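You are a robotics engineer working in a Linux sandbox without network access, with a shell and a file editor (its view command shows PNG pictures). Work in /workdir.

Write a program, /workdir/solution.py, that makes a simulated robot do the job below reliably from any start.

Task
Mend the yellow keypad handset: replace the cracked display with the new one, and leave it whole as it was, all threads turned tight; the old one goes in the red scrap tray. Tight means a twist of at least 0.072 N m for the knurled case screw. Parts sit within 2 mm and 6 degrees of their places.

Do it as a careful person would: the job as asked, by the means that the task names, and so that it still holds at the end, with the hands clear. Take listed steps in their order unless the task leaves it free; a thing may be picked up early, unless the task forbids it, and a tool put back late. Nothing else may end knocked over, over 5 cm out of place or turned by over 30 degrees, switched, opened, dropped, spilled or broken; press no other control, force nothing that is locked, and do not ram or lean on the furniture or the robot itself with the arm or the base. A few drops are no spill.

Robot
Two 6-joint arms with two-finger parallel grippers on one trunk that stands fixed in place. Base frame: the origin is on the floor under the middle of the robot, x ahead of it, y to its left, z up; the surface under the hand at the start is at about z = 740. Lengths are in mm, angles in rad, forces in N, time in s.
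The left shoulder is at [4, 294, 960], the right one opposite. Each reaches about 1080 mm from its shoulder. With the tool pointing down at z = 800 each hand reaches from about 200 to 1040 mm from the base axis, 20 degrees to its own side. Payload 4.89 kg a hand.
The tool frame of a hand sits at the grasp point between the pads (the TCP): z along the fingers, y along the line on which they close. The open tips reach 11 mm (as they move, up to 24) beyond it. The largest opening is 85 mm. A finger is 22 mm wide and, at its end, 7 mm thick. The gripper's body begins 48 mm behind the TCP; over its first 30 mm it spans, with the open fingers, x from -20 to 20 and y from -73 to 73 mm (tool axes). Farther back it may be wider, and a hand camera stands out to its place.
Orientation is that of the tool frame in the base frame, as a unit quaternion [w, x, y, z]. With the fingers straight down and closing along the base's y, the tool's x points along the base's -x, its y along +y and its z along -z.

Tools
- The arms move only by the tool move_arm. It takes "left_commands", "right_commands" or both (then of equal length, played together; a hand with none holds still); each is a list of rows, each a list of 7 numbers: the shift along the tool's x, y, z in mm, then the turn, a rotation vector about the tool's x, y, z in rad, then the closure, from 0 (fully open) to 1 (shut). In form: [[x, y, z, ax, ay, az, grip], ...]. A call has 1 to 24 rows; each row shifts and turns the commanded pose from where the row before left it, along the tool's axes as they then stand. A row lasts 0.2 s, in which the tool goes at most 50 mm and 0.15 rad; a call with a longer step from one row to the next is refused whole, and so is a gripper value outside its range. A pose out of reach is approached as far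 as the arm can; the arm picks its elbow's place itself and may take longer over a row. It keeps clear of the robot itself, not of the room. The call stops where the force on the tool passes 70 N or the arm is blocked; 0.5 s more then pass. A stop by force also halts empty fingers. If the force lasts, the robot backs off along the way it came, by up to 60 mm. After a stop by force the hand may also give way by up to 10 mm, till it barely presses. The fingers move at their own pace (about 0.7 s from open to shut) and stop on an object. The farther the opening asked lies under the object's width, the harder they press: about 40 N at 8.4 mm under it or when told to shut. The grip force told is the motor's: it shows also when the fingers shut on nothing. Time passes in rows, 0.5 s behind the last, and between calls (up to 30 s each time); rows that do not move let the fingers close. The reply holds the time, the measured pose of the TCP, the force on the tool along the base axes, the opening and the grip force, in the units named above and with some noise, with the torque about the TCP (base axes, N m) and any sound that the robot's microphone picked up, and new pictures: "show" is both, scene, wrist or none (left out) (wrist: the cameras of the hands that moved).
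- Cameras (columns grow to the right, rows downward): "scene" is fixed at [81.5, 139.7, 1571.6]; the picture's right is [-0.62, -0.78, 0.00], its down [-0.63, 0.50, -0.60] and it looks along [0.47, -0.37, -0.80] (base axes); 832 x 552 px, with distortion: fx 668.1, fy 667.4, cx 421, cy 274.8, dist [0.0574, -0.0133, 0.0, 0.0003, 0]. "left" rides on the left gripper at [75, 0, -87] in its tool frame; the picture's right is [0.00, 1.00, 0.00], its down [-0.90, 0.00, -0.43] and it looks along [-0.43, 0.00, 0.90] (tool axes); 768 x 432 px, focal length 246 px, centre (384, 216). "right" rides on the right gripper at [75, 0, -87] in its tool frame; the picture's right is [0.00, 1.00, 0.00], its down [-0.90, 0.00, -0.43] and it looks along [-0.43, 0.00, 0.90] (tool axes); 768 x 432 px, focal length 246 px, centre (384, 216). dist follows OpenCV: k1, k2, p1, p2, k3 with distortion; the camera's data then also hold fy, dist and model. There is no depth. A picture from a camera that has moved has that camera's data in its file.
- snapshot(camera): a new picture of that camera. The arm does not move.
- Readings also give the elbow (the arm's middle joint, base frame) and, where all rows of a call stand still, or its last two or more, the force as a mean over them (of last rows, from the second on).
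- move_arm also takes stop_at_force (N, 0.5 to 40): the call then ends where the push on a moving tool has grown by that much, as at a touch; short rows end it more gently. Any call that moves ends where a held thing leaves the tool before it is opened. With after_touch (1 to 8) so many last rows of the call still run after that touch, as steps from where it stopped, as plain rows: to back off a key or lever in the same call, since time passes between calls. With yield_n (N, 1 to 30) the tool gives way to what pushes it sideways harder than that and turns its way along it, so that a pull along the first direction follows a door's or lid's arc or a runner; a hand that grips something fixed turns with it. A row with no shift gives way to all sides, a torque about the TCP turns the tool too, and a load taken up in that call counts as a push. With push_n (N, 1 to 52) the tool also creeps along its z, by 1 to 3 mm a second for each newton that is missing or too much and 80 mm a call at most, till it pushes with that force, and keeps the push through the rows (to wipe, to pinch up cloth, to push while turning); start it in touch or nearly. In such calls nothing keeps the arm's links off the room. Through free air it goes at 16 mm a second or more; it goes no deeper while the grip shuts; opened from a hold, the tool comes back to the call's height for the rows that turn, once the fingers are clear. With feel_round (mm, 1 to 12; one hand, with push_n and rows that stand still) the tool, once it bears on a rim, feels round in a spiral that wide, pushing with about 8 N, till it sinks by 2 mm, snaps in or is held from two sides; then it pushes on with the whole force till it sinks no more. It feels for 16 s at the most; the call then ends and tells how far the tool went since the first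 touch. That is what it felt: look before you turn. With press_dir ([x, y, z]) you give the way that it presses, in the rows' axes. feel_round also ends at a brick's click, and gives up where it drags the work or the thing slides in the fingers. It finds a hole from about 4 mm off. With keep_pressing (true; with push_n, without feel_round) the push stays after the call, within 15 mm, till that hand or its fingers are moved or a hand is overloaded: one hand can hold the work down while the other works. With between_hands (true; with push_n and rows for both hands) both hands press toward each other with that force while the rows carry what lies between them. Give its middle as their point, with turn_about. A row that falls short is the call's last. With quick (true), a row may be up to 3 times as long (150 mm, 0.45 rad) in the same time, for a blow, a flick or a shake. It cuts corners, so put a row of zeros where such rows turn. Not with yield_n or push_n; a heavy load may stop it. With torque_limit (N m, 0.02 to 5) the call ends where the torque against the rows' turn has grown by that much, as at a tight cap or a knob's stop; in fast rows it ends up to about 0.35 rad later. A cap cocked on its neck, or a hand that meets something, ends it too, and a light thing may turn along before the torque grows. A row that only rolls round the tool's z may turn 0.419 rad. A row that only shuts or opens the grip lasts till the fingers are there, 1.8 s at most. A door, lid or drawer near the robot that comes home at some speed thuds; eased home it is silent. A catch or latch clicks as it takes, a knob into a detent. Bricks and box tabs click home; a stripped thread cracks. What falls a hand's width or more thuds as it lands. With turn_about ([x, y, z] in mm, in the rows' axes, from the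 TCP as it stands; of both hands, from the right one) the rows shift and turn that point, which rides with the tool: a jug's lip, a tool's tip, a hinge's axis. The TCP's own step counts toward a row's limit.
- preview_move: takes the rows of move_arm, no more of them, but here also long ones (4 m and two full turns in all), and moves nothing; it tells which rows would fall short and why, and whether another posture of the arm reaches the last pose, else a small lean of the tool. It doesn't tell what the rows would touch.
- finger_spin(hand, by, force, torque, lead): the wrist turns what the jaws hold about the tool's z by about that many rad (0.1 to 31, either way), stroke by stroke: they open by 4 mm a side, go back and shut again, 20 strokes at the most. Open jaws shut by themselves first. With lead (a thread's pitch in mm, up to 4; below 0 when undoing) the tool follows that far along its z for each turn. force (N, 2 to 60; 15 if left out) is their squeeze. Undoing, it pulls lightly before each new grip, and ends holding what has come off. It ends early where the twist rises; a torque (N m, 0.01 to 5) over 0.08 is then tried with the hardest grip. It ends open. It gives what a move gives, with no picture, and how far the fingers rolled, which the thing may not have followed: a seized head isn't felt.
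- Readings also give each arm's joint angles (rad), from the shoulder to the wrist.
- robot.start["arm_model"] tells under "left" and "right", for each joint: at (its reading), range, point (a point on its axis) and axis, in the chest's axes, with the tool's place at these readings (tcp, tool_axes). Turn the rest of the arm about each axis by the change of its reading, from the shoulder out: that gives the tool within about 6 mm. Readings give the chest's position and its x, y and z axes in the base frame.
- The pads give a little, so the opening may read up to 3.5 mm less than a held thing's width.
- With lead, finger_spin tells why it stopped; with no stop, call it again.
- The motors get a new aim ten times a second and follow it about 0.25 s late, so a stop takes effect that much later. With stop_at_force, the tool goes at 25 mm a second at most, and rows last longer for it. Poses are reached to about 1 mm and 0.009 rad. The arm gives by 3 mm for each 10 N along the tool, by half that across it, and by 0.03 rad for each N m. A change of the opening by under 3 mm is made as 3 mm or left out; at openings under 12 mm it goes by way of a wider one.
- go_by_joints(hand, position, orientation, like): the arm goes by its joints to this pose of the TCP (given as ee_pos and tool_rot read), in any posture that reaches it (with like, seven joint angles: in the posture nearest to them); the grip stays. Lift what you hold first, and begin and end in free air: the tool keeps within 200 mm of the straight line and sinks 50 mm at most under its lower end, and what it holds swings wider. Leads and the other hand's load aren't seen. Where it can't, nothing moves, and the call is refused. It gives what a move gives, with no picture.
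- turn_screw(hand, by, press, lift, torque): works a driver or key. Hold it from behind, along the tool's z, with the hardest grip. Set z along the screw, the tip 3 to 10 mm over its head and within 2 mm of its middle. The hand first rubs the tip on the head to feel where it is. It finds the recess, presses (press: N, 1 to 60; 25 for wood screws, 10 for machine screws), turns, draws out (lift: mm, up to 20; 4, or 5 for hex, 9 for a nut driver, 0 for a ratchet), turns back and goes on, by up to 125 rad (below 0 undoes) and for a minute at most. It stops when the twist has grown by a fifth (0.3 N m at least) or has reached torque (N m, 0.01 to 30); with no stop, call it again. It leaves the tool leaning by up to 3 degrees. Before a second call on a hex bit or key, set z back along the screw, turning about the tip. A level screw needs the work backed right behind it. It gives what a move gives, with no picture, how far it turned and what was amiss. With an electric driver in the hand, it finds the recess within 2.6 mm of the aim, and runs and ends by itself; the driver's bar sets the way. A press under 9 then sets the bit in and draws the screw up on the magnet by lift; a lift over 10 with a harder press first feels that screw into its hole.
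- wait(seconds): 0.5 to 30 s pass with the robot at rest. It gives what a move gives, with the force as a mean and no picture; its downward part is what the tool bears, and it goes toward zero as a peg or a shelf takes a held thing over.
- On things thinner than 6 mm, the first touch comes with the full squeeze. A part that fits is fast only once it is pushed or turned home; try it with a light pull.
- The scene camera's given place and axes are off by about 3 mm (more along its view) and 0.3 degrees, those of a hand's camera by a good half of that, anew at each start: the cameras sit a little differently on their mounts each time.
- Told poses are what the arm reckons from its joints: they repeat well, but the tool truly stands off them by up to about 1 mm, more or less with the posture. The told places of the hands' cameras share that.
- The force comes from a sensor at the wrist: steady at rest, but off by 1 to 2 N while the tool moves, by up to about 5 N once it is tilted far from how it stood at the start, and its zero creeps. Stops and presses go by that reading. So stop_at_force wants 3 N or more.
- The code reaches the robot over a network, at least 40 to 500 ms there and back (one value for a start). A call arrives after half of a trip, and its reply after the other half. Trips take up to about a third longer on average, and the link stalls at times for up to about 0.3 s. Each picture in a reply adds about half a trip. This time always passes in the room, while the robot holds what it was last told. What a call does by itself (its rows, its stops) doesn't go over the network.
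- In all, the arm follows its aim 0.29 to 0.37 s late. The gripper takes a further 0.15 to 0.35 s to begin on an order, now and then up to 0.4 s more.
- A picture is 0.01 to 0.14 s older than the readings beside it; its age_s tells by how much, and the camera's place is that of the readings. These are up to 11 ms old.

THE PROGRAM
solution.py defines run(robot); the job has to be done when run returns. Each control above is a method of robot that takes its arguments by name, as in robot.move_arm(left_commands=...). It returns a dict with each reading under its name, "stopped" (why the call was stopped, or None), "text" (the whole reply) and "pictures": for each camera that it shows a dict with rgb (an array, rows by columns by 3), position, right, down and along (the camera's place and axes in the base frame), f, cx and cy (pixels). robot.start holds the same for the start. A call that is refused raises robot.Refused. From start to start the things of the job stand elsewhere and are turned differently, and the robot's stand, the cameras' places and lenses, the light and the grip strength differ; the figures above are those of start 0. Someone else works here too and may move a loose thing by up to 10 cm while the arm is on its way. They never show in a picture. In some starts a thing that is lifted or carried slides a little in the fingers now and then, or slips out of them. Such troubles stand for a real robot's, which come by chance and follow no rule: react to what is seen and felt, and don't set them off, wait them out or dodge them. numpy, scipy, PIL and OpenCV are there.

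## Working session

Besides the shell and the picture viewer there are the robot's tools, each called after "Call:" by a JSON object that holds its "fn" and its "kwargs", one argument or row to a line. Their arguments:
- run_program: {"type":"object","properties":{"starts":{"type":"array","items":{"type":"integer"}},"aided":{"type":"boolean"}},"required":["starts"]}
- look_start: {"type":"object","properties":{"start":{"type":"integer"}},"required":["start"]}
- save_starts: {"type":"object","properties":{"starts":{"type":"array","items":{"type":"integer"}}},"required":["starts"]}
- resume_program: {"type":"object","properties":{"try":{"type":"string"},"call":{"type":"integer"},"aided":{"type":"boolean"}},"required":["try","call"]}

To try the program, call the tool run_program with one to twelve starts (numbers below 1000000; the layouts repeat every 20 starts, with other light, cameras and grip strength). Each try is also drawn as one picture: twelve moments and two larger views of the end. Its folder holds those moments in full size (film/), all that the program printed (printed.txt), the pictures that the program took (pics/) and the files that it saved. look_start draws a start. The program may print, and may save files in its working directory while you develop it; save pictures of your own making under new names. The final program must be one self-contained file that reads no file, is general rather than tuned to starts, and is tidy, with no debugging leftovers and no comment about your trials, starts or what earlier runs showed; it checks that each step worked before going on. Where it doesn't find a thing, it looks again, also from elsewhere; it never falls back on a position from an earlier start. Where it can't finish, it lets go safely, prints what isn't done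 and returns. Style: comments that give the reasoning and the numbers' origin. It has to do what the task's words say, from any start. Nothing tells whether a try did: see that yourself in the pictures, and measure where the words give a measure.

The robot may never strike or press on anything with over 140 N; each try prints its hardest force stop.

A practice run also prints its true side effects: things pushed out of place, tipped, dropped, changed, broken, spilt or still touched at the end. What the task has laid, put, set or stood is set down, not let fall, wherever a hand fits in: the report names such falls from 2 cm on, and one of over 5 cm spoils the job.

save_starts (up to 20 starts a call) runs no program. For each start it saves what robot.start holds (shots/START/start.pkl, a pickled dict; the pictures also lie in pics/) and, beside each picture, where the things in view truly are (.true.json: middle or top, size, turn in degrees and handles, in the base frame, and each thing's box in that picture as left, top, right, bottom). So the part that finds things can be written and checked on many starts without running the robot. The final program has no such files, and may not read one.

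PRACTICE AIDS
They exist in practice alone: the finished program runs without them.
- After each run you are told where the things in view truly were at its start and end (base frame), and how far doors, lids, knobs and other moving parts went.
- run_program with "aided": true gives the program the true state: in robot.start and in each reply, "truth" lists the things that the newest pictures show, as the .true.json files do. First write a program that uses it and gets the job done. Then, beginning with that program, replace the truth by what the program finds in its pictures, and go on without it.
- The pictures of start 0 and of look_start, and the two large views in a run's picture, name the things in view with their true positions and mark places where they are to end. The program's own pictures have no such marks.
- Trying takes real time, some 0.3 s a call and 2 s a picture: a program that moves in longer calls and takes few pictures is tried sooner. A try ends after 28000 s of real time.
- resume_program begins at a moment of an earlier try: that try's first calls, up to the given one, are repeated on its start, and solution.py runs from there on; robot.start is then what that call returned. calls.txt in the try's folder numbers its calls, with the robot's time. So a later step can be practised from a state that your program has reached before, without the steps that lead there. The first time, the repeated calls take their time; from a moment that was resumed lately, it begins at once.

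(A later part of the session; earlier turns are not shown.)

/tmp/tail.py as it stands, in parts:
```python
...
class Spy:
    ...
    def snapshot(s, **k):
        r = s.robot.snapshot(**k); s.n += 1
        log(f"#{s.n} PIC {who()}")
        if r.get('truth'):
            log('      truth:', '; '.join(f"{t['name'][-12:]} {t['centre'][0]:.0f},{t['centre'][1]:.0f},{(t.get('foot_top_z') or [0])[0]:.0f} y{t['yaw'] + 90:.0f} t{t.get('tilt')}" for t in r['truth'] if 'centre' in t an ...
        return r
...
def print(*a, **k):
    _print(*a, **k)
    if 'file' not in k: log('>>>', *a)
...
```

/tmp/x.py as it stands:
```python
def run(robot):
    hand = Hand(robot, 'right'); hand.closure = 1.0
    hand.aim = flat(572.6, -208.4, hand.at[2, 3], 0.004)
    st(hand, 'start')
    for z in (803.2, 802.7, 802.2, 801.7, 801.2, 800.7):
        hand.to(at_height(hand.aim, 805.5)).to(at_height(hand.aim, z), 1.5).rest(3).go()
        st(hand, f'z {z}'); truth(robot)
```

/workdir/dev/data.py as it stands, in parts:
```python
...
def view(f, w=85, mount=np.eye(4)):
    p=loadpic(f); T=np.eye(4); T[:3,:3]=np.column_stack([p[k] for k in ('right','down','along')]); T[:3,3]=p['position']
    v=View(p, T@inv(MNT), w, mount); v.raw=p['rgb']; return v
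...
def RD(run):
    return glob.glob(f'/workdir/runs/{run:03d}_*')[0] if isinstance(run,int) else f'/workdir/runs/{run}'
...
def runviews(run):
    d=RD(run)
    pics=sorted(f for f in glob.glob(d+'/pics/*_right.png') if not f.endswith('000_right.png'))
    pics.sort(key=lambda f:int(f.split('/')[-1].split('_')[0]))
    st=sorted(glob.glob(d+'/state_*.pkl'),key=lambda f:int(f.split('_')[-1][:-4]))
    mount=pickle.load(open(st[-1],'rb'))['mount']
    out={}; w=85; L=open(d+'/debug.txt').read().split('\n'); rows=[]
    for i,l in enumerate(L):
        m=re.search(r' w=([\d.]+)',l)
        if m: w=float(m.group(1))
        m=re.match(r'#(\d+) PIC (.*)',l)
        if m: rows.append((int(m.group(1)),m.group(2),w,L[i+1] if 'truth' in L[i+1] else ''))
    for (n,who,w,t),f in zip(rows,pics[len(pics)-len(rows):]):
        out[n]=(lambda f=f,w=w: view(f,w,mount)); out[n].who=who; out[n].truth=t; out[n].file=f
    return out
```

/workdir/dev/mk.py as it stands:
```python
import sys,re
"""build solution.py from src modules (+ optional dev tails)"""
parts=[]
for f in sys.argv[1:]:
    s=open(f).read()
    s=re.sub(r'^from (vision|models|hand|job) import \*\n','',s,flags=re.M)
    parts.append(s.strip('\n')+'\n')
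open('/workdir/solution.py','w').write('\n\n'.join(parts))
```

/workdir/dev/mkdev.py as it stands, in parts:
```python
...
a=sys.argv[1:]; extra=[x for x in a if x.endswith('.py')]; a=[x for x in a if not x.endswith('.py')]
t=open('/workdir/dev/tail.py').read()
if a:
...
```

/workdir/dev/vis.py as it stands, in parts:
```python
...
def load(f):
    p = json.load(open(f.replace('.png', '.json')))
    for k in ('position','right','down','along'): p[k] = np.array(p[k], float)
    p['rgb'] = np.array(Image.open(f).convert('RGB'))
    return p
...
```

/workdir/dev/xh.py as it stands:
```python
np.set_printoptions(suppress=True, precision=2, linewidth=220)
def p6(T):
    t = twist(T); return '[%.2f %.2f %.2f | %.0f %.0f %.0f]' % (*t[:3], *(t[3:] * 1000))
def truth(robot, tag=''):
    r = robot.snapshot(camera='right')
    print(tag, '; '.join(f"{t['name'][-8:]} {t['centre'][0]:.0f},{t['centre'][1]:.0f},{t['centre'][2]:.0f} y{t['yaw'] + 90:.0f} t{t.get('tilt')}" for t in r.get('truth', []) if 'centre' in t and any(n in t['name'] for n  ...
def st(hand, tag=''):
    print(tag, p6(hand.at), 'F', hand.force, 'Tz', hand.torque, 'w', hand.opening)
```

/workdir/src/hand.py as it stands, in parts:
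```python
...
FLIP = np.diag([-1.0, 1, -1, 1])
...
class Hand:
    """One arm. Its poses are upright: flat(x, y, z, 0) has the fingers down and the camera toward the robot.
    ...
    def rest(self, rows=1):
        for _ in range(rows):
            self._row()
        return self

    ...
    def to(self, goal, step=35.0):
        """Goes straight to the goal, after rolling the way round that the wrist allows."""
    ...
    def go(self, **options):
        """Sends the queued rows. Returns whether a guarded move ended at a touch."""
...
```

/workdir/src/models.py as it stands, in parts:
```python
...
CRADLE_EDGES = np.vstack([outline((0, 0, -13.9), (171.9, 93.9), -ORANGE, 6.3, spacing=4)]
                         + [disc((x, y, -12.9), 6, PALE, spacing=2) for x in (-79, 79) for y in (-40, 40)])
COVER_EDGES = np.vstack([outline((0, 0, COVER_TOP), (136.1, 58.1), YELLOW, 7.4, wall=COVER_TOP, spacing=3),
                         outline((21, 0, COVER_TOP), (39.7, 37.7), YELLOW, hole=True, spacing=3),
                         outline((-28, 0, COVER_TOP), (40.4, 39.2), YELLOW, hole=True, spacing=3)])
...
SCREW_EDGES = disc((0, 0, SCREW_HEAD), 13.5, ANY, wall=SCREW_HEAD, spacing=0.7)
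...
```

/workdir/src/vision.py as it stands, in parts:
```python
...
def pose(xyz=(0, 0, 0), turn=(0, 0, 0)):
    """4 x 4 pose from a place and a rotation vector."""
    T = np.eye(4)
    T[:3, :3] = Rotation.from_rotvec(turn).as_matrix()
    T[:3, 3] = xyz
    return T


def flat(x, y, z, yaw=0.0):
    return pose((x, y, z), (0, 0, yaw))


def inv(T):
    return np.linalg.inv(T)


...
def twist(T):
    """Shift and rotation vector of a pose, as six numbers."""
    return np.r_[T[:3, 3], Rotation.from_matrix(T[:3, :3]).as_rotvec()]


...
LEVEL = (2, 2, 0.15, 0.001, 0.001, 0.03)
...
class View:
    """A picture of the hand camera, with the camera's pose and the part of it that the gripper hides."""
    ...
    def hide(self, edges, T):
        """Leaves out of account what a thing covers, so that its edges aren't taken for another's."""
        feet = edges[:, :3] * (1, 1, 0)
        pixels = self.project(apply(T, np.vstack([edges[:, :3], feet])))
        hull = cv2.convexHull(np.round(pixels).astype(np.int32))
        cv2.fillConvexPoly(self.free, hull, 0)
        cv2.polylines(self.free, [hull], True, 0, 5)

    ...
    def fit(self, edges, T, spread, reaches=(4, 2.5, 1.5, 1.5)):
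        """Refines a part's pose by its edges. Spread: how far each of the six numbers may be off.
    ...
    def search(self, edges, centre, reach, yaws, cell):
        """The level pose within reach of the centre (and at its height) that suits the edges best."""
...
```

```bash
cd /workdir && cat > /tmp/b.py <<'EOF'
import re,numpy as np
np.set_printoptions(suppress=True,precision=2,linewidth=200)
for s in (28,29,30,31,33,34,35,37,38,39):
    L=open(f'/workdir/runs/026_start{s}/debug.txt').read().split('\n')
    rows=[]
    for l in L:
        m=re.match(r'#(\d+) t=\S+ (\S*) n=(\d+) \[(\S+) (\S+) (\S+) \| (\S+) (\S+) (\S+)\] F=\[(.*?)\] Tz=(\S+) w=(\S+)',l)
        if m: rows.append((m.group(2).split('<')[0],int(m.group(3)),np.array([float(m.group(i)) for i in (4,5,6)]),np.array(eval('['+m.group(10)+']')),float(m.group(12))))
    cal=[l for l in L if 'calibrate' in l][-1]; H=np.array([float(x) for x in re.search(r'at \[(\S+) (\S+) (\S+) \| \S+ \S+ (\S+)\]',cal).groups()])
    print('---',s,H)
    for name in ('unscrew','tighten'):
        for sx in (-61,61):
            c=H[:2]+sx*np.array([1,H[3]/1000])
            R=[r for r in rows if r[0]==name and r[1]>=13 and np.linalg.norm(r[2][:2]-c)<6]
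            op=[r for r in R if r[4]>20]; cl=[r for r in R if r[4]<20]
            if not op or not cl: continue
            f0=np.mean([r[3] for r in op],0)
            print(name,sx,'open',np.mean([r[2][:2]-c for r in op],0),'sd',np.std([r[2][:2] for r in op],0),'closed',np.mean([r[2][:2]-c for r in cl],0),'F',(np.mean([r[3] for r in cl],0)-f0)[:2], 'first F',(cl[0][3]-f0)[:2])
EOF
python /tmp/b.py
```

```text
--- 28 [ 685.57 -209.66  761.96   -3.  ]
unscrew -61 open [0.18 0.04] sd [0.25 0.05] closed [ 0.28 -0.11] F [-0.36  0.02] first F [-0.31 -0.57]
unscrew 61 open [0.45 0.91] sd [0.12 0.32] closed [0.6  0.34] F [-0.01 -2.11] first F [-0.3  -1.89]
tighten -61 open [ 0.25 -0.5 ] sd [0.12 0.41] closed [ 0.18 -0.02] F [ 0.09 -0.7 ] first F [ 0.16 -1.  ]
tighten 61 open [0.51 0.49] sd [0.19 0.08] closed [0.48 0.37] F [-0.28 -0.68] first F [-0.4  -0.98]
--- 29 [ 633.96 -210.46  760.66   -1.  ]
unscrew -61 open [0.29 0.08] sd [0.17 0.29] closed [0.34 0.23] F [-0.24 -0.14] first F [-0.23 -0.49]
unscrew 61 open [-0.21  0.29] sd [0.11 0.15] closed [-0.24  0.44] F [-0.21 -0.47] first F [-0.68 -0.75]
tighten -61 open [ 0.48 -0.4 ] sd [0.22 0.17] closed [0.56 0.17] F [-0.88  2.67] first F [-1.2   2.82]
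tighten 61 open [-0.22 -0.4 ] sd [0.21 0.16] closed [-0.09  0.2 ] F [0.15 1.41] first F [0.48 0.76]
--- 30 [ 635.64 -260.42  761.86    2.  ]
unscrew -61 open [-0.09  0.21] sd [0.1  0.16] closed [-0.02  0.29] F [-0.7 -0.8] first F [-0.47 -0.45]
unscrew 61 open [0.33 0.11] sd [0.21 0.11] closed [ 0.29 -0.1 ] F [-0.81  0.21] first F [-1.04  1.04]
tighten -61 open [-0.28  0.16] sd [0.21 0.15] closed [-0.34  0.12] F [-0.21  0.19] first F [0.42 0.64]
tighten 61 open [-0.06 -0.39] sd [0.11 0.3 ] closed [-0.09 -0.18] F [-0.66  0.57] first F [-0.48  0.42]
--- 31 [ 634.47 -209.05  761.66    0.  ]
unscrew -61 open [ 0.31 -0.05] sd [0.29 0.23] closed [ 0.38 -0.27] F [ 0.51 -0.71] first F [-0.54 -0.45]
unscrew 61 open [0.3  0.37] sd [0.35 0.24] closed [ 0.55 -0.02] F [-0.02 -2.45] first F [ 1.3  -2.65]
tighten -61 open [ 0.65 -0.09] sd [0.15 0.08] closed [ 0.6  -0.07] F [-0.11 -0.42] first F [-0.54 -0.54]
tighten 61 open [0.67 0.01] sd [0.08 0.1 ] closed [0.68 0.03] F [-0.65 -0.5 ] first F [-0.1 -0.1]
--- 33 [ 635.77 -209.45  762.16    0.  ]
unscrew -61 open [ 0.26 -0.05] sd [0.24 0.27] closed [ 0.33 -0.22] F [-0.24 -1.52] first F [-0.29 -1.76]
unscrew 61 open [ 0.46 -0.2 ] sd [0.26 0.33] closed [ 0.3  -0.35] F [-0.63  0.06] first F [ 0.04 -0.12]
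tighten -61 open [1.43 0.13] sd [0.2  0.15] closed [ 1.23 -0.  ] F [-0.26  0.09] first F [0.14 0.54]
tighten 61 open [-0.31 -1.03] sd [0.21 0.2 ] closed [-0.29 -0.98] F [0.4  0.09] first F [0.7  0.36]
--- 34 [ 733.56 -209.76  761.46    1.  ]
unscrew -61 open [0.07 0.15] sd [0.15 0.23] closed [0.06 0.14] F [-0.16 -0.42] first F [-0.06 -0.4 ]
unscrew 61 open [-0.39  0.07] sd [0.2 0.2] closed [-0.33 -0.13] F [-0.42 -0.7 ] first F [ 0.44 -0.65]
tighten -61 open [-0.03 -0.46] sd [0.16 0.18] closed [ 0.02 -0.6 ] F [ 0.05 -0.01] first F [-0.05 -0.63]
tighten 61 open [-0.88 -0.72] sd [0.07 0.12] closed [-0.73 -0.9 ] F [-0.16  0.89] first F [0.04 1.54]
--- 35 [ 684.17 -210.67  761.86   -1.  ]
unscrew -61 open [-0.13 -0.19] sd [0.09 0.32] closed [-0.11  0.09] F [-0.64  0.41] first F [-3.23  1.01]
unscrew 61 open [-0.09 -0.24] sd [0.22 0.2 ] closed [-0.3   0.25] F [0.34 2.21] first F [0.23 3.09]
tighten -61 open [ 0.37 -0.55] sd [0.15 0.29] closed [ 0.36 -0.12] F [1.28 1.81] first F [ 1.28 -0.06]
tighten 61 open [-0.37 -2.11] sd [0.14 0.16] closed [-0.07 -0.24] F [1.38 5.37] first F [1.78 5.22]
--- 37 [ 634.38 -208.72  761.26    0.  ]
unscrew -61 open [0.52 0.05] sd [0.33 0.16] closed [ 0.77 -0.6 ] F [ 0.67 -2.06] first F [-0.81 -4.13]
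unscrew 61 open [ 0.57 -0.28] sd [0.28 0.27] closed [ 0.65 -0.55] F [ 0.37 -0.53] first F [ 0.77 -0.98]
tighten -61 open [-0.88  0.26] sd [0.17 0.27] closed [-0.71 -0.76] F [-0.66 -2.9 ] first F [-0.56 -2.6 ]
--- 38 [ 634.94 -209.02  761.26   -0.  ]
unscrew -61 open [ 0.11 -0.05] sd [0.14 0.17] closed [ 0.13 -0.23] F [-0.21 -0.13] first F [0.44 0.59]
unscrew 61 open [-0.14  0.34] sd [0.15 0.2 ] closed [-0.02 -0.06] F [-0.2  -1.61] first F [ 0.27 -3.49]
tighten -61 open [-0.5  -0.28] sd [0.23 0.13] closed [-0.59 -0.33] F [-0.18 -0.39] first F [-0.28 -0.26]
tighten 61 open [-0.46 -1.01] sd [0.11 0.11] closed [-0.54 -0.75] F [-0.24  0.13] first F [0.33 0.43]
--- 39 [ 684.27 -260.64  761.46   -0.  ]
unscrew -61 open [0.06 0.16] sd [0.16 0.16] closed [0.06 0.41] F [-0.31 -0.09] first F [-2.25  0.28]
unscrew 61 open [0.1  0.11] sd [0.21 0.07] closed [0.15 0.16] F [-0.37 -0.42] first F [-0.42 -0.18]
tighten -61 open [-0.15  0.39] sd [0.23 0.17] closed [-0.27  0.19] F [0.23 0.04] first F [ 0.75 -0.13]
tighten 61 open [-0.47  0.21] sd [0.26 0.23] closed [-0.64  0.16] F [-0.09  0.61] first F [-0.17  0.33]
```

```bash
cd /workdir && cat > dev/x_bias.py <<'EOF'
import pickle
def run(robot):
    S = pickle.loads(STATE)
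    hand = Hand(robot, 'right'); hand.closure = 1.0; hand.mount = S['mount']
    H = S['things']['handset'][0]
    rng = np.random.default_rng(0)
    c = H[:3, 3] + (0, 0, 50)
    for yaw in (0, 1.57, 2.8, -1.57, -2.8, 0):
        E, P, Q = [], [], []
        for k in range(8):
            d = np.array([(k * 0.375) % 1 + 2 * (k % 2), (k * 0.625) % 1 + 2 * (k % 2), (k * 0.125) % 1])
            hand.to(flat(*(c + d), yaw)).rest().go()
            r = robot.snapshot(camera='right')
            v = View(r['pictures']['right'], hand.at @ FLIP, hand.opening, hand.mount)
            t = [t for t in r['truth'] if 'case screw' in t['name'] and t['centre'][2] > 778][0]
            E.append((hand.at @ flat(0, 0, -25))[:3, 3] - t['centre'])
            Ts, q = v.fit(SCREW_EDGES, hand.at @ flat(0, 0, -25.45), (2, 2, 0.01, .001, .001, .001)); Q.append(twist(inv(hand.at) @ Ts)[:3])
            v.hide(SCREW_EDGES, Ts)
            T, q = v.fit(np.vstack([COVER_EDGES, CRADLE_EDGES]), H, LEVEL); P.append(T[:3, 3])
        print('yaw', yaw, 'told-true', np.mean(E, 0), 'handset', np.mean(P, 0), np.std(P, 0), 'seen', np.mean(Q, 0), 'cam in tool', p6(inv(hand.at @ FLIP) @ v.told))
EOF
cat > dev/mkx.py <<'EOF'
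"""python dev/mkx.py run state_call x.py : experiment build with STATE"""
import sys,subprocess
open('/tmp/st.py','w').write('STATE = %r\n'%open(f'/workdir/runs/{sys.argv[1]}/state_{sys.argv[2]}.pkl','rb').read())
subprocess.run(['python','dev/mk.py','src/vision.py','src/models.py','src/hand.py','dev/xh.py','/tmp/st.py',*sys.argv[3:]],cwd='/workdir')
EOF
python dev/mkx.py 026_start34 142 dev/x_bias.py
```

```text
(no output)
```

Call:
{"fn": "resume_program", "kwargs": {
  "try": "026_start34",
  "call": 150,
  "aided": true
}}

```text
start 34: the program ran to its end; ended at 385 s after 96 calls; force stops 0; side effects: kp screw0 is still touched; picture: runs/033_start34/film.png
truly, at the start (base frame, mm): new display middle [611.0, -93.0, 754.0], turned -95.0 degrees; display retainer middle [735.0, -210.0, 765.0], turned -90.0 degrees; keypad middle [707.0, -210.0, 771.0], turned -90.0 degrees; yellow front cover middle [735.0, -210.0, 768.0], turned -90.0 degrees; knurled case screw middle [674.0, -210.0, 774.0], turned -90.0 degrees; knurled case screw middle [796.0, -210.0, 774.0], turned -90.0 degrees; cracked display middle [755.0, -210.0, 764.0], turned -90.0 degrees; red scrap tray top [775.0, -390.0, 744.0], turned -90.0 degrees; processor shield middle [615.0, 159.0, 754.0], turned -90.0 degrees; vibration motor middle [615.0, 211.0, 755.0], turned -90.0 degrees; zoom camera middle [670.0, 159.0, 754.0], turned -90.0 degrees; wide camera middle [670.0, 211.0, 754.0], turned -90.0 degrees; charging port module middle [615.0, 263.0, 755.0], turned -90.0 degrees; sim holder middle [670.0, 263.0, 754.0], turned -90.0 degrees; lens ring middle [725.0, 211.0, 754.0], turned -90.0 degrees; screw block middle [635.0, -360.0, 746.0], turned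 -90.0 degrees
truly, at the end (base frame, mm): new display middle [755.0, -210.0, 764.0], turned -89.0 degrees; display retainer middle [735.0, -210.0, 765.0], turned -90.0 degrees; keypad middle [707.0, -210.0, 771.0], turned -90.0 degrees; earpiece capsule middle [781.0, -210.0, 769.0], turned -90.0 degrees; yellow front cover middle [735.0, -210.0, 768.0], turned -90.0 degrees; knurled case screw middle [737.0, -208.0, 789.0], turned -38.0 degrees; knurled case screw middle [634.0, -339.0, 753.0], turned -36.0 degrees; cracked display middle [775.0, -390.0, 746.0], turned -90.0 degrees; red scrap tray top [775.0, -390.0, 744.0], turned -90.0 degrees; handset body middle [735.0, -210.0, 762.0], turned -90.0 degrees; spares board middle [715.0, -42.0, 749.0], turned -95.0 degrees; screw block middle [634.0, -359.0, 746.0], turned -91.0 degrees; red scrap tray middle [775.0, -390.0, 751.0], turned -90.0 degrees; repair leaflet middle [990.0, -157.0, 873.0], turned -92.0 degrees; speaker module middle [615.0, 315.0, 755.0], turned -90.0 degrees; charging port module middle [615.0, 263.0, 755.0], turned -90.0 degrees
yaw 0 told-true [-0.62  0.06 -1.09] handset [ 733.21 -210.12  761.41] [0.15 0.08 0.01] seen [ -0.76   0.03 -25.45] cam in tool [75.72 -0.08 -88.05 | -348 -347 1543]
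yaw 1.57 told-true [-0.7   0.06 -1.57] handset [ 733.25 -210.18  761.45] [0.08 0.08 0.01] seen [  0.37   0.85 -25.45] cam in tool [75.03 0.35 -87.89 | -351 -349 1542]
yaw 2.8 told-true [-0.56 -0.14 -1.14] handset [ 733.34 -210.17  761.5 ] [0.11 0.1  0.01] seen [  1.25  -0.32 -25.45] cam in tool [74.26 0.09 -88.03 | -348 -350 1542]
yaw -1.57 told-true [-0.46 -0.05 -1.42] handset [ 733.23 -209.98  761.52] [0.09 0.07 0.05] seen [ -0.07  -0.79 -25.45] cam in tool [74.97 -0.80 -87.91 | -348 -348 1542]
yaw -2.8 told-true [-0.73 -0.23 -1.57] handset [ 733.41 -209.99  761.47] [0.13 0.15 0.01] seen [  0.86  -0.17 -25.45] cam in tool [74.40 -0.33 -88.11 | -347 -350 1542]
yaw 0 told-true [-0.34 -0.2  -1.01] handset [ 733.22 -210.03  761.41] [0.09 0.06 0.01] seen [ -0.54  -0.17 -25.45] cam in tool [75.88 0.24 -87.86 | -348 -347 1543]
```

```bash
cd /workdir && cat > /tmp/c.py <<'EOF'
import sys; sys.path.insert(0,'/workdir/dev')
from data import *
from hand import FLIP
np.set_printoptions(suppress=True,precision=2,linewidth=200)
for s in (28,29,30,31,33,34,35,37,38,39):
    run=f'026_start{s}'; V=runviews(run); L=open(RD(run)+'/debug.txt').read().split('\n')
    A=[];b=[];T=None;rot=[]
    for l in L:
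        m=re.match(r'#(\d+) t=\S+ (\S*) n=(\d+) \[(\S+) (\S+) (\S+) \| (\S+) (\S+) (\S+)\]',l)
        if m: x=[float(m.group(i)) for i in range(4,10)]; T=pose(x[:3],np.array(x[3:])/1000)@FLIP
        m=re.match(r'#(\d+) PIC',l)
        if m:
            p=json.load(open(V[int(m.group(1))].file.replace('.png','.json')))
            A.append(np.c_[T[:3,:3],np.eye(3)[:,:2]]); b.append(np.array(p['position'])-T[:3,3])
            rot.append(Rotation.from_matrix(T[:3,:3].T@np.column_stack([p[k] for k in ('right','down','along')])).as_rotvec()*1000)
    A=np.vstack(A);b=np.concatenate(b);x=np.linalg.lstsq(A,b,rcond=None)[0];r=(A@x-b).reshape(-1,3)
    print(s,'mount',x[:3],'base offset',x[3:],'resid sd',r.std(0),'max',np.abs(r).max(0),'rot',np.mean(rot,0),np.std(rot,0),p['f'],p['cx'],p['cy'])
print(p)
EOF
python /tmp/c.py; python - <<'EOF'
import pickle
s=pickle.load(open('/workdir/shots/0/start.pkl','rb')); print(s['text'][:1500]); print({k:(v if k!='rgb' else None) for k,v in s['pictures']['right'].items()})
EOF
```

```text
28 mount [ 75.17  -0.17 -88.2 ] base offset [0.93 0.41] resid sd [0.17 0.26 0.17] max [0.58 0.54 0.35] rot [-348.65 -348.48 1542.66] [0.83 0.66 0.92] 245.5 384.0 216.0
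29 mount [ 75.02   0.14 -87.91] base offset [-0.45 -0.6 ] resid sd [0.18 0.19 0.16] max [0.42 0.46 0.35] rot [-348.9  -348.87 1541.18] [0.83 0.87 0.87] 245.5 384.0 216.0
30 mount [ 75.06  -0.08 -88.03] base offset [ 0.55 -0.25] resid sd [0.15 0.17 0.15] max [0.44 0.59 0.33] rot [-348.44 -348.16 1541.63] [0.88 0.74 0.96] 245.5 384.0 216.0
31 mount [ 75.1    0.12 -88.09] base offset [0.13 0.62] resid sd [0.17 0.16 0.2 ] max [0.4  0.43 0.49] rot [-348.46 -349.71 1542.78] [0.7  0.82 0.58] 245.5 384.0 216.0
33 mount [ 75.12  -0.07 -87.88] base offset [0.43 0.47] resid sd [0.16 0.17 0.18] max [0.49 0.46 0.58] rot [-350.04 -347.93 1542.94] [0.71 0.93 0.78] 245.5 384.0 216.0
34 mount [ 75.06   0.   -87.99] base offset [-0.65  0.2 ] resid sd [0.16 0.18 0.16] max [0.36 0.4  0.51] rot [-348.61 -347.09 1542.68] [0.87 0.97 0.73] 245.5 384.0 216.0
35 mount [ 75.03  -0.05 -87.95] base offset [-0.13 -0.58] resid sd [0.14 0.16 0.14] max [0.34 0.43 0.31] rot [-348.42 -347.51 1541.58] [1.02 0.96 0.71] 245.5 384.0 216.0
37 mount [ 75.31   0.07 -88.18] base offset [0.01 0.7 ] resid sd [0.17 0.19 0.19] max [0.4  0.47 0.77] rot [-350.26 -348.41 1542.38] [1.08 0.78 0.92] 245.5 384.0 216.0
38 mount [ 75.08  -0.09 -87.94] base offset [0.31 0.63] resid sd [0.21 0.19 0.19] max [0.52 0.46 0.51] rot [-347.99 -349.32 1543.22] [0.78 0.97 0.92] 245.5 384.0 216.0
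39 mount [ 74.9   -0.01 -88.02] base offset [-0.79 -0.28] resid sd [0.19 0.21 0.16] max [0.48 0.46 0.38] rot [-349.06 -349.05 1542.29] [0.94 1.01 1.01] 245.5 384.0 216.0
{'position': [669.1, -260.2, 900.0], 'right': [0.0038, 1.0, 0.0026], 'down': [0.9027, -0.0045, 0.4301], 'along': [0.4301, 0.0008, -0.9027], 'f': 245.5, 'cx': 384.0, 'cy': 216.0, 'age_s': 0.04}
time_s: 0.0
left_ee_pos: [558.4, 51.2, 1056.7]
left_tool_rot: [0.0, 0.0, 1.0, 0.0]
left_force: [-0.2, 0.0, -0.1]
left_ft_torque: [0.01, -0.02, 0.0]
left_width: 85.1
left_finger_force: 0.1
left_joint angles: [0.419, 0.284, 0.0, 1.464, 1.749, 1.571, 0.419]
left_elbow: [166.0, 365.0, 1367.9]
right_ee_pos: [392.9, -399.5, 1089.6]
right_tool_rot: [0.0, 0.0, 1.0, 0.0]
right_force: [0.1, 0.1, 0.7]
right_ft_torque: [-0.01, 0.01, 0.0]
right_width: 85.1
right_finger_force: 0.1
right_joint angles: [-0.353, -0.454, 0.0, 2.051, 1.597, 1.571, -0.353]
right_elbow: [-112.0, -349.0, 1341.8]
chest position: [-0.0, -0.0, 959.9]
chest axes: [[1.0, 0.0, 0.0], [0.0, 1.0, 0.0], [0.0, 0.0, 1.0]]
{'position': array([ 317.8, -399.1, 1177.9]), 'right': array([ 3.e-04,  1.e+00, -9.e-04]), 'down': array([9.027e-01, 2.000e-04, 4.304e-01]), 'along': array([ 0.4304, -0.001 , -0.9027]), 'f': 245.5, 'cx': 384.0, 'cy': 216.0, 'age_s': 0.034, 'rgb': None}
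```

```bash
cd /workdir && ls && wc -l src/*.py && cat src/vision.py
```

```text
debug.txt
dev
pics
runs
shots
solution.py
src
src_bak_019
src_bak_025
start0
  118 src/hand.py
  550 src/job.py
   41 src/models.py
  325 src/vision.py
 1034 total
import cv2
import numpy as np
from scipy.spatial.transform import Rotation


# --------------------------------------------------------------------------- poses

def pose(xyz=(0, 0, 0), turn=(0, 0, 0)):
    """4 x 4 pose from a place and a rotation vector."""
    T = np.eye(4)
    T[:3, :3] = Rotation.from_rotvec(turn).as_matrix()
    T[:3, 3] = xyz
    return T


def flat(x, y, z, yaw=0.0):
    return pose((x, y, z), (0, 0, yaw))


def inv(T):
    return np.linalg.inv(T)


def apply(T, points):
    return np.asarray(points, float) @ T[:3, :3].T + T[:3, 3]


def twist(T):
    """Shift and rotation vector of a pose, as six numbers."""
    return np.r_[T[:3, 3], Rotation.from_matrix(T[:3, :3]).as_rotvec()]


def yaw_of(T):
    return float(np.arctan2(T[1, 0], T[0, 0]))


def tilt_of(T):
    return float(np.arccos(np.clip(T[2, 2], -1, 1)))


def levelled(T):
    return flat(*T[:3, 3], yaw_of(T))


def raised(T, dz):
    return pose((0, 0, dz)) @ T


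def at_height(T, z):
    return raised(T, z - T[2, 3])


def apart(A, B):
    """The distance between two poses, seen from above."""
    return float(np.linalg.norm(A[:2, 3] - B[:2, 3]))


def wrap(angle):
    return (angle + np.pi) % (2 * np.pi) - np.pi


def finger_reach(opening):
    """How far the fingertips stand beyond the TCP: they ride on links 57 mm long."""
    return np.sqrt(57.15 ** 2 - (opening / 2 - 4.9) ** 2) - 32.8


# --------------------------------------------------------------------------- edge models

# Colour differences (weights of R, G, B) that rise across an edge from outside to inside.
LIGHT = np.array([1, 1, 1]) / 3
YELLOW = np.array([0.5, 0.5, -1])
GREEN = np.array([-1.0, 1, 0])
RED = np.array([1, -0.5, -0.5])
ORANGE = np.array([1.0, 0, -1])
PALE = np.array([1.0, 0, 0])  # white on the blue cradle
WHITE = np.array([0, 0, 1.0]) # white on the beige bench
ANY = np.zeros(3)             # for outlines whose background varies: any change of colour counts


def outline(centre, size, colour, radius=0.0, wall=0.0, hole=False, spacing=2.0):
    """Edge samples round a level, rounded rectangle (a circle where the radius is half the size).

    A row holds the point, the outward normal in the plane, the colour weights and the height of the
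    side wall below the point. Where that wall faces the camera, its foot is the edge that shows.
    """
    a, b = size[0] / 2 - radius, size[1] / 2 - radius
    samples = []
    for k, (far, half) in enumerate(((a, b), (b, a), (a, b), (b, a))):
        out = np.array([np.cos(k * np.pi / 2), np.sin(k * np.pi / 2)])
        along = np.array([-out[1], out[0]])
        usable = half - (0 if radius else min(1.0, half / 2))   # blur rounds sharp corners off
        count = int(np.ceil(2 * usable / spacing))
        for s in (np.arange(count) + 0.5) / max(count, 1) * 2 - 1:
            samples.append(((far + radius) * out + s * usable * along, out))
        count = int(np.ceil(radius * np.pi / 2 / spacing))
        for t in (np.arange(count) + 0.5) / max(count, 1) * np.pi / 2:
            normal = np.cos(t) * out + np.sin(t) * along
            samples.append((far * out + half * along + radius * normal, normal))
    sign = -1 if hole else 1
    return np.array([[centre[0] + p[0], centre[1] + p[1], centre[2], *(sign * n), *colour, wall]
                     for p, n in samples])


def disc(centre, diameter, colour, wall=0.0, hole=False, spacing=1.5):
    return outline(centre, (diameter, diameter), colour, diameter / 2, wall, hole, spacing)


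def shifted(edges, xyz):
    edges = edges.copy()
    edges[:, :3] += xyz
    return edges


def edge_points(edges, T, eye):
    """The samples as seen from the eye: points in the part's frame, and normals in the base frame."""
    points = edges[:, :3].copy()
    normals = np.c_[edges[:, 3:5], np.zeros(len(edges))] @ T[:3, :3].T
    facing = np.sum((eye - apply(T, points)) * normals, 1) > 0
    points[facing, 2] -= edges[facing, 8]
    return points, normals


# --------------------------------------------------------------------------- pictures

GAMMA = 2.0

# How far a pose may be off its guess (mm along x, y, z and rad about them).
LEVEL = (2, 2, 0.15, 0.001, 0.001, 0.03)
SEATED = (1, 1, 1, 0.015, 0.015, 0.015)
LOOSE = (3, 3, 6, 0.08, 0.08, 0.05)
IN_PADS = (2, 0.7, 0.8, 0.004, 0.02, 0.008)


class View:
    """A picture of the hand camera, with the camera's pose and the part of it that the gripper hides."""

    def __init__(self, picture, tool, opening, mount):
        self.told = np.eye(4)
        axes = np.column_stack([picture[k] for k in ('right', 'down', 'along')])
        self.told[:3, :3] = Rotation.from_matrix(axes).as_matrix()
        self.told[:3, 3] = picture['position']
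        self.camera = self.told @ mount
        self.tool = tool
        self.focal = np.array([picture['f'], picture.get('fy', picture['f'])])
        self.centre = np.array([picture['cx'], picture['cy']]) - 0.5
        rgb = picture['rgb'].astype(np.float32)
        self.free = self._free_of_gripper(rgb.shape[:2], opening)
        # Contrast thresholds are given for a picture whose bright quarter begins at 1.
        rgb /= max(np.percentile(rgb[self.free > 0].mean(1), 75), 1.0)
        self.rgb = cv2.GaussianBlur(rgb, (0, 0), 0.6)
        # The lens blurs light, not pixel values: in those, bright things look bigger than they are.
        self.light = cv2.GaussianBlur(rgb ** GAMMA, (0, 0), 0.6)

    def project(self, points, camera=None):
        local = apply(inv(self.camera if camera is None else camera), points)
        return self.centre + self.focal * local[..., :2] / np.maximum(local[..., 2:], 1.0)

    def sample(self, image, pixels):
        pixels = pixels.astype(np.float32)
        return cv2.remap(image, pixels[..., 0], pixels[..., 1], cv2.INTER_LINEAR, borderValue=0)

    def _free_of_gripper(self, shape, opening):
        free = np.full(shape, 1, np.uint8)
        tip, inner = finger_reach(opening), opening / 2
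        for side in (-1, 1):
            pad = [(x, y, z) for x in (-11, 11) for y in (inner, inner + 7.5) for z in (tip, tip - 38)]
            links = [(x, y, z) for x in (-14, 14) for y, z in
                     ((inner + 5, tip - 45), (inner + 26, tip - 43))]
            links += [(x, y, -62) for x in (-20, 20) for y in (16, 66)]
            for box in (pad, links):
                pixels = self.project(apply(self.tool, np.array(box) * (1, side, 1)))
                cv2.fillConvexPoly(free, cv2.convexHull(np.round(pixels).astype(np.int32)), 0)
        palm = [(x, y, z) for x in (-20, 20) for y in (-30, 30) for z in (-57, -70)]
        pixels = self.project(apply(self.tool, palm))
        cv2.fillConvexPoly(free, cv2.convexHull(np.round(pixels).astype(np.int32)), 0)
        # The margin covers the error of the camera's told mount.
        return cv2.erode(free, np.ones((9, 9), np.uint8), borderValue=0).astype(np.float32)

    def hide(self, edges, T):
        """Leaves out of account what a thing covers, so that its edges aren't taken for another's."""
        feet = edges[:, :3] * (1, 1, 0)
        pixels = self.project(apply(T, np.vstack([edges[:, :3], feet])))
        hull = cv2.convexHull(np.round(pixels).astype(np.int32))
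        cv2.fillConvexPoly(self.free, hull, 0)
        cv2.polylines(self.free, [hull], True, 0, 5)

    def in_sight(self, edges, T):
        """The share of the samples that the picture would show."""
        return self.sample(self.free, self.project(apply(T, edges[:, :3]))[None]).mean()

    def find_edges(self, edges, T, reach):
        """Looks across each sample for its edge, up to reach pixels either way.

        Returns the samples in sight: their points, the edge's normal and place in the picture, and
        whether one was found.
        """
        points, normals = edge_points(edges, T, self.camera[:3, 3])
        world = apply(T, points)
        at = self.project(world)
        tangent = self.project(world + 0.1 * np.cross(T[:3, 2], normals)) - at
        tangent /= np.linalg.norm(tangent, axis=1, keepdims=True) + 1e-9
        across = np.c_[tangent[:, 1], -tangent[:, 0]]
        across *= np.sign(np.sum(across * (self.project(world + 0.1 * normals) - at), 1))[:, None]
        seen = self.sample(self.free, at[None])[0] > 0.99
        offsets = np.arange(-reach - 1.5, reach + 1.51, 0.5)
        line = at[:, None] + offsets[None, :, None] * across[:, None]

        def steps(image):
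            profile = sum(self.sample(image, line + s * tangent[:, None]) for s in (-1, 0, 1)) / 3
            change, colours = profile[:, :-4] - profile[:, 4:], edges[:, 5:8]
            return np.where(colours.any(1)[:, None], np.einsum('nkc,nc->nk', change, colours),
                            np.sqrt(np.mean(change ** 2, 2)))

        step, contrast = steps(self.light), steps(self.rgb)[:, 1:-1]
        left, mid, right = step[:, :-2], step[:, 1:-1], step[:, 2:]
        offsets = offsets[3:-3]
        # Of the peaks, a near one is preferred unless a far one is much stronger.
        worth = np.where((mid >= left) & (mid > right) & (contrast > 0.03),
                         np.sqrt(np.abs(contrast)) / (1 + (offsets / reach) ** 2), 0)
        rows, best = np.arange(len(at)), worth.argmax(1)
        left, mid, right = left[rows, best], mid[rows, best], right[rows, best]
        found = worth[rows, best] > 0
        fine = np.where(found, 0.25 * (right - left) / np.maximum(2 * mid - left - right, 1e-6), 0)
        place = at + (offsets[best] + fine)[:, None] * across
        return points[seen], across[seen], place[seen], found[seen]

    def fit(self, edges, T, spread, reaches=(4, 2.5, 1.5, 1.5)):
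        """Refines a part's pose by its edges. Spread: how far each of the six numbers may be off.

        Returns the pose and the share of the samples in sight that lie on an edge.
        """
        start, change = T, np.zeros(6)
        for reach in reaches:
            points, across, place, found = self.find_edges(edges, T, reach)
            if found.sum() < 6:
                return T, 0.0

            def misses(c):
                at = self.project(apply(start @ pose(c[:3], c[3:]), points[found]))
                return np.sum((at - place[found]) * across[found], 1)

            change = robust_solve(misses, change, spread, reach)
            T = start @ pose(change[:3], change[3:])
        return T, np.sum(np.abs(misses(change)) < 0.7) / max(len(points), 0.3 * len(edges))

    def search(self, edges, centre, reach, yaws, cell):
        """The level pose within reach of the centre (and at its height) that suits the edges best."""
        cells = int(np.ceil(reach / cell))
        margin = int(np.ceil(np.hypot(edges[:, 0], edges[:, 1]).max() / cell)) + 1
        axis = np.arange(-cells - margin, cells + margin + 1) * cell
        grid = np.stack([*np.meshgrid(axis, axis, indexing='ij'), np.zeros((len(axis),) * 2)], -1) + centre
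        blur = max(0.5, 0.5 * cell * self.focal[0] / np.linalg.norm(self.camera[:3, 3] - centre))
        smooth = cv2.GaussianBlur(self.rgb, (0, 0), blur)
        maps = {}

        def slopes(height, colour):
            """Unit gradients of a top view at that height, as complex numbers; faint ones count for less."""
            if (height, colour) not in maps:
                pixels = self.project(grid + (0, 0, height))
                gx, gy = np.gradient(cv2.GaussianBlur(self.sample(smooth, pixels), (0, 0), 0.8), axis=(0, 1))
                slope = gx + 1j * gy
                # Squaring doubles the angle, which drops an edge's sign.
                slope = slope @ np.float32(colour) if any(colour) else np.mean(slope ** 2, 2)
                faint = 0.02 if any(colour) else 0.02 ** 2
                maps[height, colour] = slope * (self.sample(self.free, pixels) > 0.99) / (np.abs(slope) + faint)
            return maps[height, colour]

        best, size = (-np.inf, None), 2 * cells + 1
        for yaw in yaws:
            T = flat(*centre, yaw)
            points, normals = edge_points(edges, T, self.camera[:3, 3])
            corners = np.round((apply(T, points) - centre)[:, :2] / cell).astype(int) + margin
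            score = np.zeros((size, size), np.float32)
            for (i, j), point, normal, edge in zip(corners, points, normals, edges):
                inward = complex(-normal[0], normal[1]) ** (1 if edge[5:8].any() else 2)
                score += (inward * slopes(point[2], tuple(edge[5:8]))[i:i + size, j:j + size]).real
            i, j = np.unravel_index(score.argmax(), score.shape)
            if score[i, j] > best[0]:
                best = score[i, j], flat(*(centre + np.array([i - cells, j - cells, 0]) * cell), yaw)
        return best[1]

    def find(self, edges, near, reach, period):
        """Searches coarsely through all turns that look different, then finely round the best."""
        size = np.hypot(edges[:, 0], edges[:, 1]).max()
        cell = np.clip(min(reach / 30, size / 8), 1, 3)
        # One step of the turn moves the farthest edge by two cells.
        step = 2 * cell / size
        turns = np.arange(-period / 2, period / 2, step) if period else np.zeros(1)
        T = self.search(edges, near[:3, 3], reach, yaw_of(near) + turns, cell)
        turns = step * np.linspace(-0.75, 0.75, 7) if period else turns
        return self.search(edges, T[:3, 3], 2 * cell, yaw_of(T) + turns, max(cell / 3, 0.7))


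def robust_solve(misses, start, spread, reach):
    """Least squares on misses in pixels, with outliers faded out and each unknown held near zero."""
    x, spread = np.array(start, float), np.array(spread, float)
    for scale in np.geomspace(max(reach, 0.5), max(reach / 4, 0.4), 4):
        now = misses(x)
        slope = np.column_stack([(misses(x + 1e-3 * d) - now) / 1e-3 for d in np.diag(spread)])
        # Neighbouring samples err alike, so each counts as good to a pixel only.
        weight = 1 / (1 + (now / scale) ** 2) ** 2
        normal = slope.T @ (weight[:, None] * slope) + np.eye(len(x))
        x -= spread * np.linalg.solve(normal, slope.T @ (weight * now) + x / spread)
    return x


def calibrate(views, edges, T, height_spread):
    """The error of the camera's mount and the pose of a level thing, from views of it from all round.

    The thing stays put while the camera's error turns with the hand, which tells the two apart.
    """
    sightings = [view.find_edges(edges, view.fit(edges, view.find(edges, T, 15, 0), LOOSE)[0], 1.5)
                 for view in views]

    def misses(c):
        thing, mount = T @ pose(c[6:9], c[9:]), pose(c[:3], c[3:6])
        return np.concatenate([np.sum((view.project(apply(thing, points), view.told @ mount) - place)
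                                      * across, 1)[found]
                               for view, (points, across, place, found) in zip(views, sightings)])

    x, spread = np.zeros(12), [1.5, 1.5, 2.5, 0.004, 0.004, 0.004, 3, 3, height_spread, 0.002, 0.002, 0.03]
    for reach in (30, 7, 1.5, 1.5):
        x = robust_solve(misses, x, spread, reach)
    share = np.sum(np.abs(misses(x)) < 0.7) / sum(len(found) for *_, found in sightings)
    return pose(x[:3], x[3:6]), T @ pose(x[6:9], x[9:]), share
```

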